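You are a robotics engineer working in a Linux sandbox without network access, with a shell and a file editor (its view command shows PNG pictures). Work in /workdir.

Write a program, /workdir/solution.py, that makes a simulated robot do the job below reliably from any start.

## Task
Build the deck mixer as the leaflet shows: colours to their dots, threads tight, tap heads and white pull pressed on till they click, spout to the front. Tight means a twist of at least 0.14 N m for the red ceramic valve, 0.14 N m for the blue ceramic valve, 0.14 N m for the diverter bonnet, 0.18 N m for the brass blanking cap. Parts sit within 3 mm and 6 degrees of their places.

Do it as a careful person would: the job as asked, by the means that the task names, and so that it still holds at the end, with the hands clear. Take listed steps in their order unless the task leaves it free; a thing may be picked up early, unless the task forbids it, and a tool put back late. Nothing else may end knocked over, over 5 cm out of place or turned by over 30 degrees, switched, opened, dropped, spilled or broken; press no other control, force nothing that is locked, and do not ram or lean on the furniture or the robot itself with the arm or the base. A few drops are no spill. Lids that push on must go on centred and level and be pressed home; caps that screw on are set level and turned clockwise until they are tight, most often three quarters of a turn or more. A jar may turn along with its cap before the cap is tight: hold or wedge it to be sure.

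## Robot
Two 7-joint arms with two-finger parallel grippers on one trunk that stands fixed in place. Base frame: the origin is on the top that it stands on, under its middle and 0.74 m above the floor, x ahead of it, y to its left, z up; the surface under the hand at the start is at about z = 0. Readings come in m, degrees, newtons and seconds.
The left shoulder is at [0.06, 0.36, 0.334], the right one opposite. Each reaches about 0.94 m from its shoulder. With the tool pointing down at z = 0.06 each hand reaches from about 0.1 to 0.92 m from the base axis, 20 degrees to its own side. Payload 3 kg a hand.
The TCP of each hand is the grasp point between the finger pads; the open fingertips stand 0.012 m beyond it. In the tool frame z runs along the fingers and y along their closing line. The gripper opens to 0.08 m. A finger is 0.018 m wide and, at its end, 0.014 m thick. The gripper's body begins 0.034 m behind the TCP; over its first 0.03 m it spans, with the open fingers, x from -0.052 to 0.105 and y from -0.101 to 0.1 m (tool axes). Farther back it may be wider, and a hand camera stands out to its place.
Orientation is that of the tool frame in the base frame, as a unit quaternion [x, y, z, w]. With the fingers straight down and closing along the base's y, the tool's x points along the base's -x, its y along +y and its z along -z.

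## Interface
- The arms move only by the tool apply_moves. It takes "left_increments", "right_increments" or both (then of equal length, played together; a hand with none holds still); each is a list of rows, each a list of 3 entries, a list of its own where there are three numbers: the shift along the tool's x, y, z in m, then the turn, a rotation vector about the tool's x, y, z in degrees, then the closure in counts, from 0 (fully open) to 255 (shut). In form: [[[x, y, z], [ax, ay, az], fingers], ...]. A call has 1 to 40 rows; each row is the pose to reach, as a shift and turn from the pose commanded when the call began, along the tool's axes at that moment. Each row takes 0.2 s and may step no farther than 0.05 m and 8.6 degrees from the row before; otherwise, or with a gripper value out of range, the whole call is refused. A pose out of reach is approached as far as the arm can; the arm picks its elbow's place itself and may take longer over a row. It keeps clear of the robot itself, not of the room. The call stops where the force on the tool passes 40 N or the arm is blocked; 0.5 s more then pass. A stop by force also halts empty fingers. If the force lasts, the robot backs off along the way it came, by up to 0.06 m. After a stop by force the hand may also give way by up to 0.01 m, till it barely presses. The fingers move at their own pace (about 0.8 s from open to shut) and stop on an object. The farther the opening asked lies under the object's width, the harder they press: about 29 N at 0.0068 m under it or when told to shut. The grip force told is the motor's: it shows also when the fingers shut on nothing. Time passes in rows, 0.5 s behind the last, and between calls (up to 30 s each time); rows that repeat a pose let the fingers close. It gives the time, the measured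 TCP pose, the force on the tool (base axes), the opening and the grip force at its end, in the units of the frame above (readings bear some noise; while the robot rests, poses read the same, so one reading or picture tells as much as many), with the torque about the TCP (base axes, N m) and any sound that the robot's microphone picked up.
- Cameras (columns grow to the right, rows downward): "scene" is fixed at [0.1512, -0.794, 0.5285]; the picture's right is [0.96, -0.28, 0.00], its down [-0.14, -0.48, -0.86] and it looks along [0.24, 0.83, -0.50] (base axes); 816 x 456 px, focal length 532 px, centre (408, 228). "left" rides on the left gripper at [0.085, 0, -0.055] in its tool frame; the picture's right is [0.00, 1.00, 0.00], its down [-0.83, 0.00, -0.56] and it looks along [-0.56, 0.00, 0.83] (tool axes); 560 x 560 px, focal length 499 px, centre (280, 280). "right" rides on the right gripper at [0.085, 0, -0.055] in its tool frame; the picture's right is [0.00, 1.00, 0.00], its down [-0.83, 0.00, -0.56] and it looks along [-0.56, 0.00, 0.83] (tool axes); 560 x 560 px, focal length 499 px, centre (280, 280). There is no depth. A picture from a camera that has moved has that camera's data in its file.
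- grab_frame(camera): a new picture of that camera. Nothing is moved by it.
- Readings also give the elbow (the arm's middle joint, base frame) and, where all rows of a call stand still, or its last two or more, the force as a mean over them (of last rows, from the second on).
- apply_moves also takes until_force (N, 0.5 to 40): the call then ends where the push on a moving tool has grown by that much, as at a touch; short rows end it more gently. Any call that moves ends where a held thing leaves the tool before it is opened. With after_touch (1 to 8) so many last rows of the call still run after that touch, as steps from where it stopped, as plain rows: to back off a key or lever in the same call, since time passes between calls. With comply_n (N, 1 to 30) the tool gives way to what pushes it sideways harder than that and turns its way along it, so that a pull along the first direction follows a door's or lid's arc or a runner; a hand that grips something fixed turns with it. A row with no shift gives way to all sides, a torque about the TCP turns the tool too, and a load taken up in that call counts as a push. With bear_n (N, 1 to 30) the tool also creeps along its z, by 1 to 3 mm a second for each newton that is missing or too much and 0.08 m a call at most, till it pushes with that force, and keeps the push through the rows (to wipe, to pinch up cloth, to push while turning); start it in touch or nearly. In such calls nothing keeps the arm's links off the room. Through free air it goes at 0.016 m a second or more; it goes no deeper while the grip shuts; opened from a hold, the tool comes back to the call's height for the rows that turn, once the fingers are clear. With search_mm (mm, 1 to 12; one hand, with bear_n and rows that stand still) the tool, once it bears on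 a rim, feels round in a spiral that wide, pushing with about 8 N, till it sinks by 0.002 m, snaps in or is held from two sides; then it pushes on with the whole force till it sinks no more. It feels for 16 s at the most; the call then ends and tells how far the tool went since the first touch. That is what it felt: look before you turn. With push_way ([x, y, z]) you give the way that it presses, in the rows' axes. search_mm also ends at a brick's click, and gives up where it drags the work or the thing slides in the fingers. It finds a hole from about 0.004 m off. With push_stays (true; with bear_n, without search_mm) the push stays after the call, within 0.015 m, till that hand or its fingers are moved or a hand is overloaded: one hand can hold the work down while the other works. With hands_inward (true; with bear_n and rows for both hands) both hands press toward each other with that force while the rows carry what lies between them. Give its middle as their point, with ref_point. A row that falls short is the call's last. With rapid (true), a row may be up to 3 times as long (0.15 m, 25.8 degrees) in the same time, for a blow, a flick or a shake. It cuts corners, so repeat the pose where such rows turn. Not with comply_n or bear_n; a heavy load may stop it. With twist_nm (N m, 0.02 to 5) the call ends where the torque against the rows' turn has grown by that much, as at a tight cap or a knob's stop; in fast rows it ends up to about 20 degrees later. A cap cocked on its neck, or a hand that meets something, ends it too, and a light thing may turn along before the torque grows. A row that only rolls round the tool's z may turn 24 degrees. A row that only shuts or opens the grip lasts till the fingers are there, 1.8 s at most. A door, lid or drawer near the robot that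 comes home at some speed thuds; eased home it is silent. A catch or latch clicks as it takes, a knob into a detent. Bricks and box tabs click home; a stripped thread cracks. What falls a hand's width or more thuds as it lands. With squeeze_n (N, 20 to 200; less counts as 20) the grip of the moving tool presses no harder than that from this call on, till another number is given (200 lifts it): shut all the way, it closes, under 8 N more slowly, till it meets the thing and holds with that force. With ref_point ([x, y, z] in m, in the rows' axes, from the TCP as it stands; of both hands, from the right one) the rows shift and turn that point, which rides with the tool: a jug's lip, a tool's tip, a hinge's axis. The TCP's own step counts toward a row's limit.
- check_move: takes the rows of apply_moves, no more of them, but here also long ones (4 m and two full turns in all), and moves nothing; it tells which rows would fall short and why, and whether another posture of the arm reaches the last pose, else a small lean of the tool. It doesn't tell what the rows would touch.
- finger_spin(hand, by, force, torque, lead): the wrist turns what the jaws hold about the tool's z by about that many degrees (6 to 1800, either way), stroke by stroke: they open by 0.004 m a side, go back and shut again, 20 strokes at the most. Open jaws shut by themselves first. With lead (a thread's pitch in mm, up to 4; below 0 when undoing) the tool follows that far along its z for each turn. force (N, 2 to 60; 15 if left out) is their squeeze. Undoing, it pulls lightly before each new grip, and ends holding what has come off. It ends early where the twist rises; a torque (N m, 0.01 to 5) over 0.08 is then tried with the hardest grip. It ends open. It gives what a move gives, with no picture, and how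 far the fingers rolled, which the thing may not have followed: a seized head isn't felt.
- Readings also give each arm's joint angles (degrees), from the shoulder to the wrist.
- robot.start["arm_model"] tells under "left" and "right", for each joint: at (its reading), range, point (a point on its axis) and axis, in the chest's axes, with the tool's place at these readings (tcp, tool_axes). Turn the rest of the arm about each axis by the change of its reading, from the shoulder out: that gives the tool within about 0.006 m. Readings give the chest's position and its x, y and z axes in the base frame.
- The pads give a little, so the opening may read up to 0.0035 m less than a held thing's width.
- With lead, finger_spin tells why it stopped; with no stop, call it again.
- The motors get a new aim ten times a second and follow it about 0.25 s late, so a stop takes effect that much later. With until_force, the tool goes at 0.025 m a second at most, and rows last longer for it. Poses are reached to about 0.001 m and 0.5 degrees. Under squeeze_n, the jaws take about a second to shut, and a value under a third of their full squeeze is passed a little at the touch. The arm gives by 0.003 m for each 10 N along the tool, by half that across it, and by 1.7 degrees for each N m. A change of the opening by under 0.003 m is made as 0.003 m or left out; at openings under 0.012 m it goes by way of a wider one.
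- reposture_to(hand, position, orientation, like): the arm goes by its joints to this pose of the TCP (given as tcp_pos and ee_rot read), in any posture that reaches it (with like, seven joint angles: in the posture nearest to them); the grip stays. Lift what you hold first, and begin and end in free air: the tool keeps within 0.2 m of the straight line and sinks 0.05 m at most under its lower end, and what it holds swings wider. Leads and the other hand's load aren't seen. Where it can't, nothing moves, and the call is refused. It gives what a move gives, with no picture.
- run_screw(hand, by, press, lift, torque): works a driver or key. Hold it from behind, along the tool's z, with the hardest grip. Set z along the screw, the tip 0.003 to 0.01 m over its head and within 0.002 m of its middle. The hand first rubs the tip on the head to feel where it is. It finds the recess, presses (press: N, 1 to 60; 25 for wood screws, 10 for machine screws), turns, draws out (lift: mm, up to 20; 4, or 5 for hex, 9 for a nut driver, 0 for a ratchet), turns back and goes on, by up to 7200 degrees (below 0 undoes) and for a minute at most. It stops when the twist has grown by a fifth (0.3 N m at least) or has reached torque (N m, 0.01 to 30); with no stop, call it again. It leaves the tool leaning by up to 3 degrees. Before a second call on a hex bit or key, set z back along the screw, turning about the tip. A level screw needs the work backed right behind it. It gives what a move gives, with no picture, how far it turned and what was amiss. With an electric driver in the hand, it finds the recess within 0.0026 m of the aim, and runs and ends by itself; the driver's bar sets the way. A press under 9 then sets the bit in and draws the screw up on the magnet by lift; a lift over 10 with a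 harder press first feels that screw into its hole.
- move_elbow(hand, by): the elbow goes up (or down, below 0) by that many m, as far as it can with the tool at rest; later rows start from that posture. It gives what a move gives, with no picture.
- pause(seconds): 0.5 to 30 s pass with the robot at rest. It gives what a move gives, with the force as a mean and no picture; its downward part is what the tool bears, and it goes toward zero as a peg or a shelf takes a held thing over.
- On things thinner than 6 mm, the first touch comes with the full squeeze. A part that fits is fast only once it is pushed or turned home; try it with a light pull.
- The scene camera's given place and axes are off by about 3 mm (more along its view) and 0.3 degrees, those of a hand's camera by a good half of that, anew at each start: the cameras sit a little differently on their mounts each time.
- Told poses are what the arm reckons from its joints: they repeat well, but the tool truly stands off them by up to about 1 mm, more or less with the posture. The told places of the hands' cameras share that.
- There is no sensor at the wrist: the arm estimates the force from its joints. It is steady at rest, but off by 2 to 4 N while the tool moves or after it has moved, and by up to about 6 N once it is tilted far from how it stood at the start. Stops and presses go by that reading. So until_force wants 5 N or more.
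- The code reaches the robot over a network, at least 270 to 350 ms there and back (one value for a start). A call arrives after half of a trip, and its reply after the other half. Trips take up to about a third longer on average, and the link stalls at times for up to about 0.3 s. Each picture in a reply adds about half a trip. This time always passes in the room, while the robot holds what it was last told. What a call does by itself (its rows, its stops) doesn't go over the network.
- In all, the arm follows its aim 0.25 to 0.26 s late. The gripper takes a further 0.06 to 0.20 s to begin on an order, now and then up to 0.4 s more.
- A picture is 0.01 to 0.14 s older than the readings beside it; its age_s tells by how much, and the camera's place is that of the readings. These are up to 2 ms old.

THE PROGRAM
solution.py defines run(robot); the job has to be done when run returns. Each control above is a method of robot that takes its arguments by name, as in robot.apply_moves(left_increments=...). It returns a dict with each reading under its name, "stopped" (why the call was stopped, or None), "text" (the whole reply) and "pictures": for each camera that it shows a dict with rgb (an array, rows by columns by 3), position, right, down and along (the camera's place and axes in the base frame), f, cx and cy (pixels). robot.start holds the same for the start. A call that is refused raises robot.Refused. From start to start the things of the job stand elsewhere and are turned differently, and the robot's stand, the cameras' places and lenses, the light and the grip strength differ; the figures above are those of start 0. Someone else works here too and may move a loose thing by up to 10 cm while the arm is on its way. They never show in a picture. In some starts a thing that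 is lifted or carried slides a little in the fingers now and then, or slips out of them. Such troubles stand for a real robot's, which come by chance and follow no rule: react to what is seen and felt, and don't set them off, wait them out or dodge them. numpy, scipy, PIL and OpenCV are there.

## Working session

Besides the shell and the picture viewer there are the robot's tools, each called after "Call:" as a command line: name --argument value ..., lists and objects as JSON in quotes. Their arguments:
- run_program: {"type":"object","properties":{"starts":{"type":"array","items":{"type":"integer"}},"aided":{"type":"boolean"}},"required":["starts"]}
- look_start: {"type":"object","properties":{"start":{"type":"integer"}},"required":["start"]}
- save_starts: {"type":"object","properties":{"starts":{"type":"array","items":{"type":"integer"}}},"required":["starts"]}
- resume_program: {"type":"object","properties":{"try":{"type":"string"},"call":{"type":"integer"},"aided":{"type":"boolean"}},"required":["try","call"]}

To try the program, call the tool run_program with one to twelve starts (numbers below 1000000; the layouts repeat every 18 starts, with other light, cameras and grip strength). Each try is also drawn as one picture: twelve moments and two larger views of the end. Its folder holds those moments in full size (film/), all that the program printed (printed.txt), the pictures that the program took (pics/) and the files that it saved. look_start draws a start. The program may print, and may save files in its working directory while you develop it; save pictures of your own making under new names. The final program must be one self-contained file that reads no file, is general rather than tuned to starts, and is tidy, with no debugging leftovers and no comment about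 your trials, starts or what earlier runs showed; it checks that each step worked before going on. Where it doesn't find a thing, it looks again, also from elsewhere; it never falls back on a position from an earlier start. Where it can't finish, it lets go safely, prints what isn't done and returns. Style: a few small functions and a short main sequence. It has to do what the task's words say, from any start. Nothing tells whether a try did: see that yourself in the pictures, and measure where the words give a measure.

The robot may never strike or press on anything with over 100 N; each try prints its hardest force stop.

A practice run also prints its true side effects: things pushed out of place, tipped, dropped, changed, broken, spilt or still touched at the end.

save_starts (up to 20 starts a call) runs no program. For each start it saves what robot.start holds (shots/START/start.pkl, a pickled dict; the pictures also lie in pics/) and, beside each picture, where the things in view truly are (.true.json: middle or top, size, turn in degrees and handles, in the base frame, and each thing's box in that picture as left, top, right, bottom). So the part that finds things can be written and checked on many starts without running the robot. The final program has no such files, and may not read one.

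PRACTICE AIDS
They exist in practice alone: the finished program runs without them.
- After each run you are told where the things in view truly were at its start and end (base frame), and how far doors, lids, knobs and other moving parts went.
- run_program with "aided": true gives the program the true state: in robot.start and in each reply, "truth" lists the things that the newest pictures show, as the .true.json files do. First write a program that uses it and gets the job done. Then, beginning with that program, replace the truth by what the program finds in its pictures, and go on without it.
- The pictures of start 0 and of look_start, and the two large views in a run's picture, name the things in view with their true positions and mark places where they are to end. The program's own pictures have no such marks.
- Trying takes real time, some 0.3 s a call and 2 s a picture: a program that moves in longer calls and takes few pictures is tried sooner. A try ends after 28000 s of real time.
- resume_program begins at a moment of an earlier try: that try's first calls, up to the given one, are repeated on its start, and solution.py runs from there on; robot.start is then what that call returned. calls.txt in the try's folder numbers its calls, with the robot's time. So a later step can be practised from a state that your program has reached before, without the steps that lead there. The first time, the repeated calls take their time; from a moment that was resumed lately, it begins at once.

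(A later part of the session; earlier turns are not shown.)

```bash
cd /workdir; cat dev/p1.py; grep -hE "out of reach" runs/032*/trace.txt | wc -l; for d in runs/032*; do echo $d $(grep -cE "out of reach" $d/trace.txt); done; for s in 174 148 156; do grep -E "reach ->|take <|pic " runs/032_start$s/trace.txt | grep -A2 -E "take <(red ceramic valve foot \[ 20|blue tap head foot \[ 20)" | grep -vE "^--" | cut -c1-170 | sed -E 's/\[\(.*//' ; done
```

```text
def run(robot):
    bench, readings = Bench(), dict(robot.start)
    bench.arms = L, Rt = [Arm(robot, hand, readings, bench) for hand in ('left', 'right')]
    for arm in bench.arms:
        high = arm.p * [1, 1, 0] + UP * 0.36
        arm.way_out = [(high, arm.R), (np.minimum(high, [0.46, 1, 1]), arm.R)]
    out, rnd = [], np.random.default_rng(0)
    base = np.array([0.06, 0.36, 0])
    for arm, yaw0, opening in ((Rt, 0, 0.04), (Rt, 150, 0.04), (Rt, 60, 0.07), (L, 0, 0.04), (L, 170, 0.04)):
        ps = arm.postures([(np.array([0.33, 0.3, 0.3]), tool(yaw0))])
        if not ps or not arm.go(ps[0][1]): print('no posture'); continue
        arm.set_opening(opening); arm.stay(4)
        for k in range(90):
            bearing = rnd.choice([0, 0, -30, -60, -90, 30, 60]); yaw = yaw0 + rnd.uniform(-50, 50) * (k % 3 > 0); lean = rnd.choice([0, 20, 35, 48, 60, 80]); z = rnd.choice([0.02, 0.02, 0.02, 0.06, 0.12])
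            R = turn(UP, bearing) @ turn([0, 1, 0], lean) @ tool(yaw - bearing * (k % 2)); d = turn(UP, bearing)[:, 0]
            poses = [(base + d * 0.3 + UP * 0.2, R), (base + d * 0.3 + UP * z, R), (base + d * 0.02 + UP * z, R)]
            rows = [[s.tolist(), t.tolist(), arm.grip] for s, t in (arm.line(*pose)[-1] for pose in poses)]
            try: text = robot.check_move(**{arm.hand + '_increments': rows})['text']
            except robot.Refused as r: text = 'refused %s' % r
            out.append(dict(hand=arm.hand, R=R, z=z, bearing=bearing, yaw=yaw, lean=lean, opening=opening, text=text, q=arm.q, poses=poses))
    pickle.dump(out, open('probe.pkl', 'wb'))
    pickle.dump(dict(model=robot.start.get('arm_model'), chest=robot.start['chest position'], log=LOG), open('log.pkl', 'wb'))
48
runs/032_start142 0
runs/032_start143 0
runs/032_start145 0
runs/032_start147 0
runs/032_start148 9
runs/032_start149 0
runs/032_start150 0
runs/032_start153 0
runs/032_start156 10
runs/032_start157 0
runs/032_start168 0
runs/032_start174 29
      take <red ceramic valve foot [ 205.3 -295.2    6. ] mid [ 205.3 -295.2   28.5] tilt 0.0 hd 0> {'left': 38.7033, 'right': 1.0} t197
        reach -> <c39 left p [ 205.3 -295.2   41. ] yaw -180 lean 0> [ 34.  55.  53.  95. -51.  57. -74.] cpu 11.1
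            pic 28 t223 
      take <red ceramic valve foot [ 205.2 -295.2    6. ] mid [ 205.2 -295.2   28.5] tilt 0.0 hd 0> {'left': 58.9454, 'right': 1.0} t336
        reach -> <c59 left p [ 205.2 -295.2   41. ] yaw -180 lean 0> [ 39.  50.  45.  96. -43.  52. -78.] cpu 9.9
            pic 48 t383 
      take <red ceramic valve foot [ 205.2 -295.1    6. ] mid [ 205.2 -295.1   28.5] tilt 0.0 hd 0> {'left': 63.9202, 'right': 1.0} t494
        reach -> <c64 left p [ 205.2 -295.1   41. ] yaw -180 lean 0> [ 42.  48.  41.  96. -39.  51. -80.] cpu 10.4
            pic 68 t540 
      take <red ceramic valve foot [ 205.  -295.3    6. ] mid [ 205.  -295.3   28.5] tilt 0.0 hd 0> {'left': 67.3264, 'right': 1.0} t654
        reach -> <c67 left p [ 205.  -295.3   41. ] yaw -180 lean 0> [ 37.  52.  48.  96. -46.  54. -77.] cpu 10.9
            pic 88 t700 
      take <red ceramic valve foot [ 205.2 -295.3    6. ] mid [ 205.2 -295.3   28.5] tilt 0.0 hd 0> {'left': 65.5726, 'right': 1.0} t815
        reach -> <c66 left p [ 205.2 -295.3   41. ] yaw -180 lean 0> [ 42.  48.  41.  96. -39.  51. -80.] cpu 8.9
            pic 108 t862 
      take <red ceramic valve foot [ 205.2 -295.1    6. ] mid [ 205.2 -295.1   28.5] tilt 0.0 hd 0> {'left': 66.5587, 'right': 1.0} t976
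        reach -> <c67 left p [ 205.2 -295.1   41. ] yaw -180 lean 0> [ 39.  51.  46.  96. -45.  53. -78.] cpu 10.1
            pic 128 t1023 
      take <blue tap head foot [ 205.2 -364.     6. ] mid [ 205.2 -364.    19.5] tilt 0.0 hd 0> {'left': 1.0, 'right': 275.2786} t1764
        reach -> <c312 left p [ 205.2 -364.    28. ] yaw 165 lean 12> [  46.   70.   51.   64.  -40.   70. -104.] cpu 8.9
            pic 102 t1795 
      take <blue tap head foot [ 205.3 -363.7    6. ] mid [ 205.3 -363.7   19.5] tilt 0.0 hd 0> {'left': 1.0, 'right': 258.9025} t1897
        reach -> <c312 left p [ 205.3 -363.7   28. ] yaw 165 lean 12> [  45.   71.   53.   64.  -42.   70. -104.] cpu 8.6
            pic 122 t1944 
      take <blue tap head foot [ 205.2 -364.     6. ] mid [ 205.2 -364.    19.5] tilt 0.0 hd 0> {'left': 1.0, 'right': 263.6627} t2044
        reach -> <c312 left p [ 205.2 -364.    28. ] yaw 165 lean 12> [  46.   70.   51.   64.  -40.   70. -104.] cpu 8.2
            pic 142 t2090 
      take <blue tap head foot [ 205.2 -363.9    6. ] mid [ 205.2 -363.9   19.5] tilt 0.0 hd 0> {'left': 1.0, 'right': 261.4187} t2189
        reach -> <c312 left p [ 205.2 -363.9   28. ] yaw -150 lean 12> [ 46.  58.  40.  81. -29.  49. -62.] cpu 8.3
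            pic 162 t2236 
      take <blue tap head foot [ 205.5 -363.7    6. ] mid [ 205.5 -363.7   19.5] tilt 0.0 hd 0> {'left': 1.0, 'right': 258.1169} t2332
        reach -> <c312 left p [ 205.5 -363.7   28. ] yaw 165 lean 12> [  45.   71.   53.   64.  -42.   71. -104.] cpu 8.2
            pic 182 t2378 
      take <blue tap head foot [ 204.9 -364.     6. ] mid [ 204.9 -364.    19.5] tilt 0.0 hd 0> {'left': 1.0, 'right': 250.3087} t2476
        reach -> <c352 left p [ 204.9 -364.    28. ] yaw -150 lean 12> [ 44.  63.  43.  80. -35.  50. -59.] cpu 8.2
            pic 202 t2523 
      take <red ceramic valve foot [ 204.4 -296.4    6. ] mid [ 204.4 -296.4   28.5] tilt 0.0 hd 0> {'left': 36.5373, 'right': 1.0} t209
        reach -> <c37 left p [ 204.4 -296.4   41. ] yaw -180 lean 0> [ 42.  48.  42.  96. -40.  51. -80.] cpu 9.6
            pic 28 t232 
      take <red ceramic valve foot [ 204.4 -296.1    6. ] mid [ 204.4 -296.1   28.5] tilt 0.0 hd 0> {'left': 65.45, 'right': 1.0} t343
        reach -> <c65 left p [ 204.4 -296.1   41. ] yaw -180 lean 0> [ 36.  54.  51.  95. -50.  56. -75.] cpu 10.2
            pic 48 t389 
      take <red ceramic valve foot [ 204.3 -296.1    6. ] mid [ 204.3 -296.1   28.5] tilt 0.0 hd 0> {'left': 65.5418, 'right': 1.0} t504
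        reach -> <c342 left p [ 204.3 -296.1   41. ] yaw 75 lean 42> [ 68.  34.  10. 114. 106.  15.  48.] cpu 20.7
            pic 68 t569 
      take <blue tap head foot [ 204.3 -366.     6. ] mid [ 204.3 -366.    19.5] tilt 0.0 hd 0> {'left': 1.0, 'right': 282.3621} t2120
        reach -> None cpu 55.7
        reach -> <c315 left p [ 204.3 -366.    28. ] yaw 170 lean 15> [  49.   68.   45.   63.  -30.   68. -104.] cpu 50.8
```

```bash
cd /workdir; ls; ls dev src; wc -l src/*.py; cat dev/build.sh
```

```text
dev
pics
runs
shots
solution.py
src
start0
dev:
aid.py
build.sh
c1.py
c2.py
cal.pkl
data.py
dry.sh
e1.py
e10.py
e11.py
e12.py
e13.py
e14.py
e15.py
e16.py
e17.py
e2.py
e3.py
e4.py
e5.py
e6.py
e7.py
e8.py
e9.py
edit.py
fake.py
full.pkl
job0.py
kin0.py
lib0.py
looks.txt
lst.py
m1.py
m2.py
margins.py
mont.py
o1.py
o10.py
o2.py
o3.py
o4.py
o5.py
o6.py
o7.py
o8.py
o9.py
old
p1.py
r1.py
r2.py
r3.py
s1.py
s1.sh
s10.py
s2.py
s3.py
s4.py
s5.py
s6.py
s7.py
s8.py
s9.py
samples.pkl
screws.sh
t0.pkl
t1.pkl
t10.pkl
t11.pkl
t12.pkl
t13.pkl
t14.pkl
t15.pkl
t16.pkl
t17.pkl
t2.pkl
t3.pkl
t4.pkl
t5.pkl
t6.pkl
t7.pkl
t8.pkl
t9.pkl
teyes.py
tr.sh
trace.py
truth.py
two.sh
v0.py
v1.py
v1n.py
v2.py
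vis.py

src:
a_geom.py
b_parts.py
c_arm.py
d_view.py
e_find.py
f_plan.py
g_work.py
   60 src/a_geom.py
  265 src/b_parts.py
  341 src/c_arm.py
  233 src/d_view.py
  274 src/e_find.py
  110 src/f_plan.py
  467 src/g_work.py
 1750 total
# usage: build.sh [dev]   -> solution.py (with dev logging when an argument is given)
cd /workdir && python3 - "$@" <<'PY'
import sys
text = ''.join(open('src/' + f + '.py').read() for f in 'a_geom b_parts c_arm d_view e_find f_plan g_work'.split())
text = text.replace('#LOOKS\n', open('dev/looks.txt').read())
for extra in sys.argv[1:]:
    text += '\n' + open('dev/' + extra + '.py').read()
open('solution.py', 'w').write(text)
PY
python3 -c "import solution" && wc -l solution.py
```

```bash
cd /workdir; cat src/a_geom.py src/b_parts.py src/c_arm.py
```

```text
from collections import namedtuple
from functools import cached_property
from operator import itemgetter

import cv2
import numpy as np
from scipy.sparse.csgraph import dijkstra
from scipy.spatial import cKDTree
from scipy.spatial.transform import Rotation

MM = 0.001
UP = np.array([0.0, 0.0, 1.0])
first = itemgetter(0)


class Trouble(Exception):
    """A step did not work out; the caller may look again and retry."""


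# ------------------------------------------------------------------ geometry

def unit(v):
    return v / (np.linalg.norm(v, axis=-1, keepdims=True) + 1e-12)


def turn(axis, degrees):
    return Rotation.from_rotvec(unit(np.array(axis, float)) * degrees, degrees=True).as_matrix()


def swing(a, b):
    """The least rotation that takes direction a to direction b."""
    return turn(np.cross(a, b), angle(a, b))


def angle(a, b):
    return np.degrees(np.arccos(np.clip(unit(a) @ unit(b), -1, 1)))


def heading(v):
    return np.degrees(np.arctan2(v[1], v[0]))


def tool(yaw, pitch=0.0):
    """Tool axes with the fingers down; the camera looks toward yaw, and pitch swings the fingers that way."""
    return turn(UP, yaw) @ turn([0, 1, 0], -pitch) @ np.diag([-1.0, 1.0, -1.0])


def frame(axis):
    """A rotation whose z is the given axis."""
    x = unit(np.cross([0.0, 1.0, 0.0] if abs(axis[1]) < 0.9 else [1.0, 0.0, 0.0], axis))
    return np.c_[x, np.cross(axis, x), axis]


def lattice(*ranges):
    return np.stack(np.meshgrid(*ranges, indexing='ij'), -1).reshape(-1, len(ranges))


def ring(radius, height, count):
    a = np.linspace(0, 2 * np.pi, count, endpoint=False)
    return np.c_[radius * np.cos(a), radius * np.sin(a), np.full(count, height)]


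# ------------------------------------------------------------------ the parts

GRAIN = 0.00015
MATERIALS = ['brass', 'chrome', 'mirror', 'red', 'blue', 'green', 'black', 'white', 'paper']


def painted(points, material, normals=UP):
    """A skin: for each point its place, the surface's normal and the number of its material."""
    return np.c_[points, normals + 0 * points, np.full(len(points), MATERIALS.index(material.strip('~')))]


def shown_as(skin, eye, up):
    """The skin's materials as seen from the eye; chrome that sends the gaze downward mirrors the ground."""
    gaze, normals, materials = skin[:, :3] - eye, skin[:, 3:6], skin[:, 6].astype(int)
    downward = (gaze - 2 * (gaze * normals).sum(1, keepdims=True) * normals) @ up < 0
    return np.where(downward & (materials == MATERIALS.index('chrome')), MATERIALS.index('mirror'), materials)


class Kind:
    """A sort of part, round about its z. Its outline runs in mm from the foot outward, up and inward again.

    Each corner is (radius, height, the material that leads up to it). A '~' marks a face whose edges are vague.
    """

    def __init__(self, name, outline, grip=0, side_grip=0, count=1):
        self.name, self.count = name, count
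        self.grip, self.side_grip = grip * MM, side_grip * MM  # TCP heights for taking it standing, and lying
        self.corners = np.array([corner[:2] for corner in outline], float) * MM
        self.faces = [(a, b, corner[2]) for a, b, corner in zip(self.corners, self.corners[1:], outline[1:])]
        self.radius, self.height = self.corners.max(0)
        self.base = self.corners[self.corners[:, 1] == 0, 0].max()
        self.width = 2 * max(a[0] for a, b, _ in self.faces if b[1] > max(a[1], min(self.grip, self.height) - 0.008))
        self.section = np.zeros((600, 200), np.uint8)  # the solid, by height and radius, in steps of GRAIN
        cv2.fillPoly(self.section, [np.int32(np.round(self.corners / GRAIN)) + [0, 1]], 1)
        self.section = cv2.erode(self.section, np.ones((5, 5)))
        self.points = np.concatenate([ring(r, z, int(r / 0.0007) + 1) for a, b, _ in self.faces
                                      for r, z in np.linspace(a, b, int(np.linalg.norm(b - a) / 0.005) + 2)])
        self.hull = np.concatenate([ring(r, z, 20) for r, z in self.corners if r > 0])
        self.skin = self.cover()

    def cover(self, count=2500):
        """Painted points, spread evenly over the surface."""
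        areas = np.array([(a[0] + b[0]) * np.linalg.norm(b - a) for a, b, _ in self.faces])
        skin = []
        for (a, b, material), n in zip(self.faces, np.int32(count * areas / areas.sum() + 0.5)):
            share, bearing = (np.arange(n)[:, None] + 0.5) / n, 2.39996 * np.arange(n)
            out, (dr, dz) = np.c_[np.cos(bearing), np.sin(bearing), 0 * bearing], b - a
            points = out * np.sqrt(a[0] ** 2 + share * (b[0] ** 2 - a[0] ** 2)) + UP * (a[1] + share * dz)
            skin.append(painted(points, material, unit(out * dz - UP * dr)))
        return np.concatenate(skin)

    def edges(self, eye):
        """Points on the rims and on the sides' outlines as seen from the eye, and the edges' directions there."""
        points, tangents = [], []
        for (a, b, material), following in zip(self.faces, self.faces[1:] + self.faces[:1]):
            if b[0] > 0 and '~' not in material + following[2]:
                points.append(ring(*b, int(b[0] / 0.00022)))
                tangents.append(unit(np.cross(UP, points[-1])))
            if a[0] == b[0] < np.hypot(*eye[:2]) and b[1] > a[1] and '~' not in material:
                for side in (-1, 1):
                    bearing = np.arctan2(eye[1], eye[0]) + side * np.arccos(a[0] / np.hypot(*eye[:2]))
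                    step = 0.0014 / max(np.sin(np.radians(angle(eye, UP))), 0.1)
                    points.append(np.array([(a[0] * np.cos(bearing), a[0] * np.sin(bearing), z)
                                            for z in np.arange(a[1] + step / 2, b[1], step)]).reshape(-1, 3))
                    tangents.append(UP + 0 * points[-1])
        return np.concatenate(points), np.concatenate(tangents)

    def hides(self, points, eye):
        """Which of the points this solid hides from the eye."""
        toward, middle = unit(eye - points), UP * self.height / 2
        size = np.hypot(self.radius, self.height / 2)
        reach = np.maximum(((middle - points) * toward).sum(1)[:, None] + np.linspace(-size, size, 48), 0.0008)
        way = points[:, None] + reach[..., None] * toward[:, None]
        return self.section[np.clip(way[..., 2] / GRAIN + 1.5, 0, 599).astype(int),
                            np.clip(np.hypot(way[..., 0], way[..., 1]) / GRAIN + 0.5, 0, 199).astype(int)].any(1)


def valve(colour):
    return Kind(f'{colour} ceramic valve', [
        (0, 0), (10, 0, 'brass'), (11, 1, 'brass'), (11, 6, 'brass'), (14.3, 6, 'brass~'), (14.3, 20, 'brass~'),
        (9, 20, 'brass'), (9, 30.9, colour), (8, 31.9, colour), (4, 31.9, colour), (4, 44, 'brass'), (3, 45, 'brass'),
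        (0, 45, 'brass')], 35, 21)


def tap_head(colour):
    return Kind(f'{colour} tap head', [
        (0, 12), (4.3, 12, 'black'), (4.3, 0, 'black'), (18, 0, 'chrome'), (20.5, 2.5, 'chrome'), (20.5, 10, 'chrome~'),
        (21.2, 10, colour), (21.2, 16.4, colour), (20.5, 16.4, colour), (20.5, 23, 'chrome~'), (18, 25.9, 'chrome'),
        (14, 25.9, 'chrome'), (14, 26.9, colour), (0, 26.9, colour)], 22, 16)


SEAL = Kind('black seat seal', [
    (5, 0), (10, 0, 'black'), (11, 0.9, 'black'), (11, 9.1, 'black'), (10, 10, 'black'), (5, 10, 'black'), (5, 0, 'black')],
    17, 8, count=2)
RED_VALVE, BLUE_VALVE, RED_HEAD, BLUE_HEAD = valve('red'), valve('blue'), tap_head('red'), tap_head('blue')
PISTON = Kind('diverter piston', [
    (0, 0), (7.2, 0, 'brass'), (8.2, 1, 'brass'), (8.2, 4, 'brass'), (8.2, 7.5, 'black'), (8.2, 11.2, 'brass'),
    (7.3, 12, 'brass'), (4.3, 12, 'brass'), (4.3, 34, 'brass'), (3.1, 35, 'brass'), (3.1, 42.3, 'brass'), (2.4, 43, 'brass'),
    (0, 43, 'brass')], 34, 28)
CHECK = Kind('green check valve', [
    (0, 0), (6.1, 0, 'green'), (7.3, 1.2, 'green'), (7.3, 10.6, 'green'), (7.3, 13.3, 'black'), (7.3, 22.8, 'green'),
    (6.1, 24, 'green'), (0, 24, 'green')], 28, 17)
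BONNET = Kind('diverter bonnet', [
    (14, 0), (16, 0, 'chrome'), (17.5, 1.4, 'chrome'), (17.5, 14.6, 'chrome'), (15.9, 16.2, 'chrome'), (5.1, 16.2, 'chrome'),
    (5.1, 12, 'chrome'), (14, 12, 'chrome'), (14, 0, 'chrome')], 17, 12)
CAP = Kind('brass blanking cap', [
    (0, 18), (13.5, 18, 'brass'), (13.5, 0, 'brass'), (16.6, 0, 'brass'), (16.6, 19.6, 'brass'), (15.3, 20.9, 'brass'),
    (0, 20.9, 'brass')], 20, 14)
SHROUD = Kind('chrome shroud', [
    (20, 0), (23, 0, 'chrome'), (23, 33.4, 'chrome'), (19.5, 37, 'chrome'), (9.8, 37, 'chrome'), (9.8, 33, 'chrome'),
    (20, 33, 'chrome'), (20, 0, 'chrome')], 33, 22, count=2)
PULL = Kind('white diverter pull', [
    (0, 8), (3.2, 8, 'white'), (3.2, 0, 'white'), (9.5, 0, 'white'), (11, 1.5, 'white'), (11, 14, 'white'), (7, 18, 'white'),
    (0, 18, 'white')], 15.5, 12)
HOLDER = Kind('spout holder', [(12, 0), (18, 0, 'black'), (18, 24, 'black'), (12, 24, 'black'), (12, 0, 'black')])


class Spout(Kind):
    """A round foot and collar, and a tube that arches toward the spout's -x."""

    TUBE = 0.0105
    LEAN = turn([0, 1, 0], -3.3)  # at rest it leans toward its outlet

    def __init__(self):
        super().__init__('swivel spout', [(0, 0), (11, 0, 'brass'), (11, 25, 'brass'), (16, 25, 'chrome'), (16, 30, 'chrome'),
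                                          (10.5, 35, 'chrome'), (10.5, 72, 'chrome~'), (0, 72, 'chrome~')], 91)
        bend = np.linspace(0, np.pi / 2, 9)
        self.arch = MM * np.array([(0, 0, 72), (0, 0, 80)] + [(30 * np.cos(a) - 30, 0, 88.5 + 30 * np.sin(a)) for a in bend]
                                  + [(x, 0, 118.5) for x in range(-37, -74, -6)]
                                  + [(-77.5 - 20 * np.sin(a), 0, 98.5 + 20 * np.cos(a)) for a in bend[::2]]
                                  + [(-97.5, 0, z) for z in (92, 86, 80)])
        hoops = [(a + k * (b - a), ring(1, 0, 24) @ frame(unit(b - a)).T)
                 for a, b in zip(self.arch, self.arch[1:]) for k in (0, 0.33, 0.67)]
        tube = np.concatenate([painted(centre + self.TUBE * out, 'chrome', out) for centre, out in hoops])
        self.points, self.hull = np.r_[self.points, tube[::5, :3]], np.r_[self.hull, tube[::7, :3]]
        self.skin = np.r_[self.skin[::2], tube]
        self.in_holder = np.r_[HOLDER.skin[::3], self.skin[self.skin[:, 2] > HOLDER.height]]

    def hides(self, points, eye):
        aside = np.cross(self.arch - points[:, None], unit(eye - points)[:, None])
        return super().hides(points, eye) | (np.linalg.norm(aside, axis=2) < self.TUBE + 0.002).any(1)


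SPOUT = Spout()
KINDS = [SEAL, RED_VALVE, BLUE_VALVE, PISTON, CHECK, BONNET, CAP, SHROUD, RED_HEAD, BLUE_HEAD, PULL, SPOUT]


class Part:
    """One part, and where it is: its foot and its axes."""

    def __init__(self, kind, foot, axes):
        self.kind, self.foot, self.axes = kind, np.array(foot, float), axes

    @property
    def axis(self):
        return self.axes[:, 2]

    @property
    def tilt(self):
        return angle(self.axis, UP)

    @property
    def lies(self):
        return 50 < self.tilt < 130

    @property
    def middle(self):
        return self.foot + self.axis * self.kind.height / 2

    @property
    def points(self):
        return self.foot + self.kind.points @ self.axes.T

    @property
    def skin(self):
        skin = self.kind.skin
        return np.c_[self.foot + skin[:, :3] @ self.axes.T, skin[:, 3:6] @ self.axes.T, skin[:, 6]]

    def edges(self, eye):
        points, tangents = self.kind.edges((eye - self.foot) @ self.axes)
        return self.foot + points @ self.axes.T, tangents @ self.axes.T

    def hides(self, points, eye):
        return self.kind.hides((points - self.foot) @ self.axes, (eye - self.foot) @ self.axes)

    def seen_from(self, p, R):
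        return Part(self.kind, R.T @ (self.foot - p), R.T @ self.axes)

    def carried_by(self, p, R):
        return Part(self.kind, p + R @ self.foot, R @ self.axes)


def boss(site, bore, radius, top, material, chamfer=1.0):
    rise = top - DECK
    outline = [(radius, rise - 1.4 * chamfer), (radius - chamfer, rise), (bore + 1.1, rise), (bore, rise - 1.5), (bore, 0)]
    return Part(Kind('boss', [(bore, 0), (radius, 0, material + '~')] + [(*corner, material) for corner in outline]),
                np.r_[site, DECK] * MM, np.eye(3))


def dot(site, colour):
    return Part(Kind('dot', [(0, 0), (7.8, 0, colour), (7.8, 0.4, colour), (0, 0.4, colour)]), np.r_[site, DECK] * MM, np.eye(3))


# The mixer body, in mm about its central boss, with x to the rear and y toward the red dot.
DECK = 36
HOT, COLD, MIDDLE, DIVERTER, OUTLET = (0, 100), (0, -100), (0, 0), (42, 36), (42, -36)
FEATURES = [boss(HOT, 12, 19, 52, 'brass'), boss(COLD, 12, 19, 52, 'brass'), boss(MIDDLE, 11.9, 17.9, 61, 'chrome', 0.1),
            boss(DIVERTER, 8.9, 14, 54, 'brass'), boss(OUTLET, 7.9, 13, 52.3, 'brass'),
            dot((-14, 60), 'red'), dot((-14, -60), 'blue')]
DECK_TOP = np.array([p for p in lattice(np.arange(-32, 68, 2), np.arange(-134, 135, 2), [DECK])
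                     if p[0] < 33 or abs(p[1]) < 57]) * MM
DECK_MIDDLE = DECK_TOP.mean(0) * [1, 1, 0]
MAT_HALF, MAT_TOP = np.array([0.14, 0.35]), 0.006
TABLE = lattice(np.linspace(-0.42, 0.35, 40), np.linspace(-0.585, 0.585, 60), [0])  # about the mat's middle
SHEET = np.array([[0.134, 0, 0.265], [0, 0.21, 0]])  # the leaflet, from the middle of its lower edge: up it, and to its side
LEAFLET = lattice(np.linspace(0, 1, 80), np.linspace(-1, 1, 120)) @ SHEET
BEYOND = lattice(np.arange(0.12, 0.4, 0.04), [-0.8, -0.75, -0.7, 0.7, 0.75, 0.8], np.arange(0.02, 0.27, 0.04))  # past the bench's ends


class Bench:
    """What is known of the things on the bench, and a cloud of points that the arms keep away from."""

    def __init__(self):
        self.loose, self.fitted = [], []  # fitted parts are kept in the body's frame
        self.body = self.mat = self.leaflet = None  # each a place and axes
        self.holder, self.arms, self.sweeps = None, [], 0
        self.update()

    def on_body(self, site, height=0.0):
        return self.body[0] + self.body[1] @ np.r_[site, height] * MM

    @property
    def assembly(self):
        """The body's features and the fitted parts, in the base frame."""
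        return [part.carried_by(*self.body) for part in FEATURES + self.fitted]

    @property
    def limits(self):
        """How far ahead and to either side the arms may go; the bench ends a little behind the leaflet."""
        return np.array([self.leaflet[0][0] + 0.15 if self.leaflet else 0.68, 0.86])

    def mat_depth(self, points):
        """How far inside the mat's edge the points lie."""
        return (MAT_HALF - np.abs((points - self.mat[0]) @ self.mat[1])[..., :2]).min(-1)

    def ground(self, points):
        return MAT_TOP * (self.mat_depth(points) > 0)

    def update(self, without=None):
        clouds = [lattice(np.arange(-0.13, 0.08, 0.02), [-0.04, 0, 0.04], np.arange(0, 0.11, 0.02))]  # the clamp
        clouds += [part.points for part in self.loose if part is not without]
< truncated lines 314-378 >
...nd spheres that cover it."""

    def __init__(self, model, chest):
        self.at = np.array(model['at'])
        self.low, self.high = np.clip(np.array(model['range']).T, *UNFLIPPED)
        self.point, self.axis = np.array(model['point']) + chest, unit(np.array(model['axis']))
        self.tcp, self.axes = np.array(model['tcp']) + chest, np.array(model['tool_axes']).T
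        self.cross = np.array([np.cross(np.eye(3), a) for a in self.axis])
        shoulder, upper, elbow, wrist = self.point[[0, 2, 3, 4]]
        fore = self.axis[4] * np.sign(self.axis[4] @ (wrist - elbow))
        side = self.axis[5] * self.axis[0, 2]
        balls = [(0, shoulder + k * self.axis[1], 0.064) for k in (-0.065, 0, 0.065)]
        balls += [(0, shoulder - k * UP, r) for k, r in ((0.08, 0.066), (0.15, 0.064), (0.22, 0.083), (0.3, 0.093))]
        balls += [(1, shoulder + k * (upper - shoulder), 0.062) for k in (0.3, 0.55, 0.8)]
        balls += [(2, elbow + k * self.axis[3], 0.062) for k in (-0.05, 0.05)]
        balls += [(3, wrist - k * fore, 0.061) for k in (0.31, 0.23)]
        balls += [(4, wrist - k * fore + s * side, r) for k, s, r in
                  ((0.17, 0.05, 0.052), (0.11, 0.08, 0.038), (0.06, 0.085, 0.042), (0, 0.07, 0.06), (0, 0, 0.058))]
        balls += [(6, self.tcp - k * self.axes[:, 2], 0.05) for k in (0.235, 0.18)]
        self.links = len(balls)
        balls += [(6, self.tcp + self.axes @ (0, y, z), 0.042) for y in (-0.07, 0, 0.07) for z in (-0.065, -0.12)]
        balls += [(6, self.tcp + self.axes @ c, r) for c, r in
                  (((0.092, 0, -0.066), 0.025), ((-0.04, 0, -0.062), 0.028), ((0, 0.03, -0.01), 0.03),
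                   ((0, -0.03, -0.01), 0.03))]
        self.link, self.centre, self.radius = (np.array(column) for column in zip(*balls))

    def frames(self, q):
        q = np.radians(np.atleast_2d(q) - self.at)[:, :, None, None]
        R, t, Rs, ts = np.eye(3)[None], 0.0, [], []
        for i, K in enumerate(self.cross):
            Q = np.eye(3) + np.sin(q[:, i]) * K + (1 - np.cos(q[:, i])) * (K @ K)
            t = t + (R @ (self.point[i] - Q @ self.point[i])[..., None])[..., 0]
            R = R @ Q
            Rs.append(R)
            ts.append(t)
        return np.stack(Rs, 1), np.stack(ts, 1)

    def pose(self, q):
        R, t = self.frames(q)
        return R[:, 6] @ self.tcp + t[:, 6], R[:, 6] @ self.axes

    def spheres(self, q):
        R, t = self.frames(q)
        return np.einsum('nkij,kj->nki', R[:, self.link], self.centre) + t[:, self.link]

    def solve(self, p, goal, q, rounds=30, margin=5):
        """Joint angles for a pose from each of the seeds q, and which of them reach it."""
        q = np.array(np.atleast_2d(q), float)
        for _ in range(rounds):
            R, t = self.frames(q)
            tcp = R[:, 6] @ self.tcp + t[:, 6]
            twist = Rotation.from_matrix(goal @ np.swapaxes(R[:, 6] @ self.axes, 1, 2)).as_rotvec()
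            error = np.c_[p - tcp, 0.3 * twist]
            if np.abs(error).max() < 1e-4:
                break
            axes = np.einsum('nkij,kj->nki', R, self.axis)
            J = np.concatenate([np.cross(axes, tcp[:, None] - np.einsum('nkij,kj->nki', R, self.point) - t),
                                0.3 * axes], 2)
            for _ in range(2):
                step = np.degrees(J @ np.linalg.solve(np.swapaxes(J, 1, 2) @ J + 2e-4 * np.eye(6), error[..., None]))
                step = step[..., 0]
                J = J * ~(((q <= self.low + margin) & (step < 0)) | ((q >= self.high - margin) & (step > 0)))[..., None]
            step *= np.minimum(1, 30 / (np.abs(step).max(1, keepdims=True) + 1e-9))
            q = np.clip(q + step, self.low + margin, self.high - margin)
        return q, np.linalg.norm(error, axis=1) < 0.001

    def strain(self, q):
        """How awkward the postures are: near the joints' ends, or far from an easy posture."""
        room = np.minimum(q - self.low, self.high - q)
        return (np.maximum(0, 22 - room) ** 2).sum(-1) / 6 + np.abs(q - EASY_POSTURE) @ [0, 0.1, 0.3, 0, 0.3, 0, 0.05]


class Arm:
    """One arm: its readings, planned travel by the joints, and straight moves of the tool."""

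    def __init__(self, robot, hand, readings, bench):
        self.robot, self.hand, self.readings, self.bench = robot, hand, readings, bench
        self.chain = Chain(readings['arm_model'][hand], np.array(readings['chest position']))
        self.random = np.random.default_rng(0)
        self.grip, self.way_out, self.seeds, self.heard = 0, [], [], ''
        self.held = None  # the part in the fingers, in the tool's frame
        self.camera_shift, self.mat_tone = np.zeros(3), None

    def read(self, name):
        return np.array(self.readings[self.hand + '_' + name], float)

    @property
    def p(self):
        return self.read('tcp_pos')

    @property
    def R(self):
        return Rotation.from_quat(self.read('ee_rot')).as_matrix()

    @property
    def q(self):
        return self.read('joint angles')

    @property
    def opening(self):
        return float(self.read('width'))

    @property
    def other(self):
        return next(arm for arm in self.bench.arms if arm is not self)

    @property
    def load(self):
        """The box round the held part, in the tool's frame."""
        if not self.held:
            return ()
        points = self.held.points / MM
        return [((points.max(0) + points.min(0)) / 2, np.ptp(points, axis=0) / 2 * 0.9, 0)]

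    def call(self, control, **arguments):
        try:
            reply = getattr(self.robot, control)(**arguments)
        except self.robot.Refused as refusal:
            raise Trouble(f'{control} was refused: {refusal}')
        self.readings.update(reply)
        self.heard += ''.join(line for line in reply['text'].splitlines() if line.startswith('heard'))
        if 'left the tool' in (reply.get('stopped') or ''):
            self.held = None
            raise Trouble('it slipped out of the fingers')
        return reply

    def rows(self, rows, **options):
        """Plays rows of (shift, turn) in the tool's axes. Tells whether they ended at a touch or twist that was asked for."""
        for start in range(0, len(rows), 40):
            done = rows[start - 1] if start else (np.zeros(3), np.zeros(3))
            back = Rotation.from_rotvec(done[1], degrees=True).inv()
            part = [[back.apply(np.array(shift) - done[0]).tolist(),
                     (back * Rotation.from_rotvec(spin, degrees=True)).as_rotvec(degrees=True).tolist(), self.grip]
                    for shift, spin in rows[start:start + 40]]
            stop = self.call('apply_moves', **{self.hand + '_increments': part}, **options)['stopped']
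            if stop and ('asked' in stop or 'bear_n' in options):
                return True
            if stop:
                raise Trouble(stop)
        return False

    def line(self, p, R=None, speed=0.15, spin=35.0):
        shift = self.R.T @ (p - self.p)
        twist = np.zeros(3) if R is None else Rotation.from_matrix(self.R.T @ R).as_rotvec(degrees=True)
        n = int(np.ceil(max(np.linalg.norm(shift) / speed, np.linalg.norm(twist) / spin, 0.2) * 5 - 1e-6))
        return [(shift * k / n, twist * k / n) for k in range(1, n + 1)]

    def move(self, p, R=None, speed=0.15, spin=35.0, settle=0, **options):
        rows = self.line(p, R, speed, spin)
        return self.rows(rows + rows[-1:] * settle, **options)

    def roll(self, degrees, rate, **options):
        return self.rows([(np.zeros(3), UP * a) for a in np.linspace(0, degrees, int(abs(degrees) / rate) + 2)[1:]], **options)

    def stay(self, count, **options):
        return self.rows([(np.zeros(3), np.zeros(3))] * count, **options)

    def set_opening(self, opening):
        self.grip = int(round(255 * np.clip(1 - opening / 0.08, 0, 1)))

    def shut(self, squeeze):
        self.grip = 255
        self.stay(3, squeeze_n=squeeze)

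    def reaches(self, poses):
        rows = [[shift.tolist(), twist.tolist(), self.grip] for shift, twist in (self.line(*pose)[-1] for pose in poses)]
        return 'fall short' not in self.robot.check_move(**{self.hand + '_increments': rows})['text']

    def link_clearance(self, q, other):
        """Least gap of the links to the room and the table, and of the whole arm to itself and the other arm."""
        chain, n = self.chain, self.chain.links
        balls = chain.spheres(q)
        moving, near, far = (chain.link >= 2) & (np.arange(len(chain.link)) < n), chain.link <= 1, chain.link >= 4
        gaps = [self.bench.tree.query(balls[:, moving], distance_upper_bound=0.15)[0] - chain.radius[moving],
                balls[:, moving, 2] - chain.radius[moving] - 0.01,
                (self.bench.limits - np.abs(balls[..., :2])).min(2) - chain.radius + 0.01]
        for ours, centres, radii in ((far, balls[:, near], chain.radius[near]),
                                     (slice(n, None), balls[:, chain.link == 3], chain.radius[chain.link == 3]),
                                     (chain.link >= 1, self.other.chain.spheres(other), chain.radius)):
            apart = np.linalg.norm(balls[:, ours, None] - centres[:, None], axis=-1)
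            gaps.append((apart - chain.radius[ours, None] - radii - 0.01).reshape(len(balls), -1))
        return np.concatenate(gaps, 1).min(1)

    def can_shift(self, shift):
        """Whether the tool can go straight by this shift, clear of everything."""
        q, boxes = self.q, hand_boxes(self.opening, self.load)
        for p in self.p + np.linspace(0.25, 1, 4)[:, None] * shift:
            q, good = self.chain.solve(p, self.R, q)
            gaps = [self.link_clearance(q, self.other.q), hand_clearance(p, self.R, boxes, self.bench.points),
                    hand_floor(p, self.R, boxes)[0, :, 2] - MAT_TOP]
            if not good[0] or np.concatenate(gaps).min() < 0.005:
                return False
        return True

    def postures(self, poses, count=24):
        """Clear postures that run through the poses in turn, as (cost, angles at the last pose), best first."""
        chain = self.chain
        q = EASY_POSTURE + self.random.uniform(-1, 1, (count, 7)) * [90, 60, 110, 35, 150, 50, 130]
        q[:2 + len(self.seeds)] = [self.q, EASY_POSTURE] + self.seeds
        cost, least = np.zeros(count), np.full(count, 1.0)
        for i, (p, R) in enumerate(poses):
            last, (q, good) = q, chain.solve(p, R, q)
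            least = np.minimum(least, self.link_clearance(q, PARKED))
            if i == 0 and good.any():
                self.seeds = [q[good][least[good].argmax()]] + self.seeds[:5]
            good &= (least > 0) & ((i == 0) | (np.abs(q - last)[:, :6].max(1) < 40))
            q, cost, least = q[good], (cost + chain.strain(q) / len(poses))[good], least[good]
            if not good.any():
                return []
        cost += np.abs(q - self.q) @ JOINT_WEIGHT / 16 + np.interp(least, [0, 0.012, ROOMY, 0.05], [400, 150, 25, 0])
        return sorted(zip(cost, q), key=first)

    def path_to(self, goal, barred):
        """A short chain of postures to the goal, joined by clear straight joint moves that avoid the barred ones; or None."""
        chain, boxes, other = self.chain, hand_boxes(self.opening, self.load), self.other.q

        def clearance(q):
            p, R = chain.pose(q)
            lowest = hand_floor(p, R, boxes)[..., 2].min(1)
            tall = self.bench.points[self.bench.points[:, 2] > lowest.min() - 0.03]
            return np.min([self.link_clearance(q, other) - 0.005, lowest - 0.006, hand_clearance(p, R, boxes, tall)], 0)

        def clear(a, b):
            q = np.linspace(a, b, int(np.abs(b - a).max() / 2.5) + 2)
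            away = np.abs(q[:, None] - ends).max(2)
            if any(((np.abs(q - bad).max(1) < 8) & (away.min(1) > 8)).any() for bad in barred):
                return False
            return (clearance(q) >= np.minimum((allowed + away * 0.0004).min(1), 0.02)).all()

        def route_through(nodes):
            nodes = np.r_[ends, nodes[clearance(nodes) > 0.0199]]
            cost, known = np.linalg.norm((nodes[:, None] - nodes) * JOINT_WEIGHT, axis=2) + 15, set()
            for _ in range(500):
                before, route = dijkstra(cost, indices=1, return_predecessors=True)[1], [0]
                while route[-1] > 1 or len(route) == 1:
                    route.append(before[route[-1]])
                if route[-1] != 1:
                    break
                for i, j in zip(route, route[1:]):
                    if (i, j) not in known and not clear(nodes[i], nodes[j]):
                        cost[i, j] = cost[j, i] = 0
                        break
                    known.add((i, j))
                else:
                    return nodes[route]

        ends = np.array([self.q, goal])
        allowed = np.minimum(clearance(ends), 0.02) - 0.002
        p, R = chain.pose(ends)
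        lifted = np.concatenate([chain.solve(p + UP * rise, R, ends)[0] for rise in (0.04, 0.08, 0.14, 0.2)])
        turned = np.c_[np.tile(OVERHEAD, (6, 1)), np.repeat(ends[:, 6], 3)]
        turned[:, 0] = np.tile([ends[0, 0], ends[:, 0].mean(), ends[1, 0]], 2)
        spread = self.random.normal(size=(200, 7)) * self.random.uniform(0.2, 1.3, (200, 1)) * [25, 20, 25, 18, 25, 22, 25]
        between = ends[0] + self.random.uniform(0, 1, (200, 1)) * (ends[1] - ends[0]) + spread - [0, 10, 0, 5, 0, 0, 0]
        for nodes in (np.r_[lifted, turned], np.r_[lifted, turned, np.clip(between, chain.low + 6, chain.high - 6)]):
            path = route_through(nodes)
            if path is not None:
                return path

    def travel(self, goal):
        """Goes by the joints to the goal posture, in hops short enough to keep to the planned way. False if there is none."""
        barred = []
        while self.way_out:
            self.move(*self.way_out.pop(0), speed=0.1)
        for _ in range(8):
            if np.abs(goal - self.q).max() < 3:
                return True
            path = self.path_to(goal, barred)
            if path is None:
                continue
            longest = 55 / (1 + len(barred) / 4)
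            for q in [q for a, b in zip(path, path[1:])
                      for q in np.linspace(a, b, int(np.abs(b - a)[:6].max() / longest) + 2)[1:]]:
                p, R = self.chain.pose(q)
                try:
                    reply = self.call('reposture_to', hand=self.hand, position=p[0].tolist(), like=q.tolist(),
                                      orientation=Rotation.from_matrix(R[0]).as_quat().tolist())
                except Trouble:
                    barred += [q, (q + self.q) / 2]
                    break
                if reply['stopped']:
                    raise Trouble(reply['stopped'])
            else:
                return True
        return False

    def go(self, goal):
        """Parks the other arm and travels."""
        return self.other.travel(PARKED) and self.travel(goal)
```

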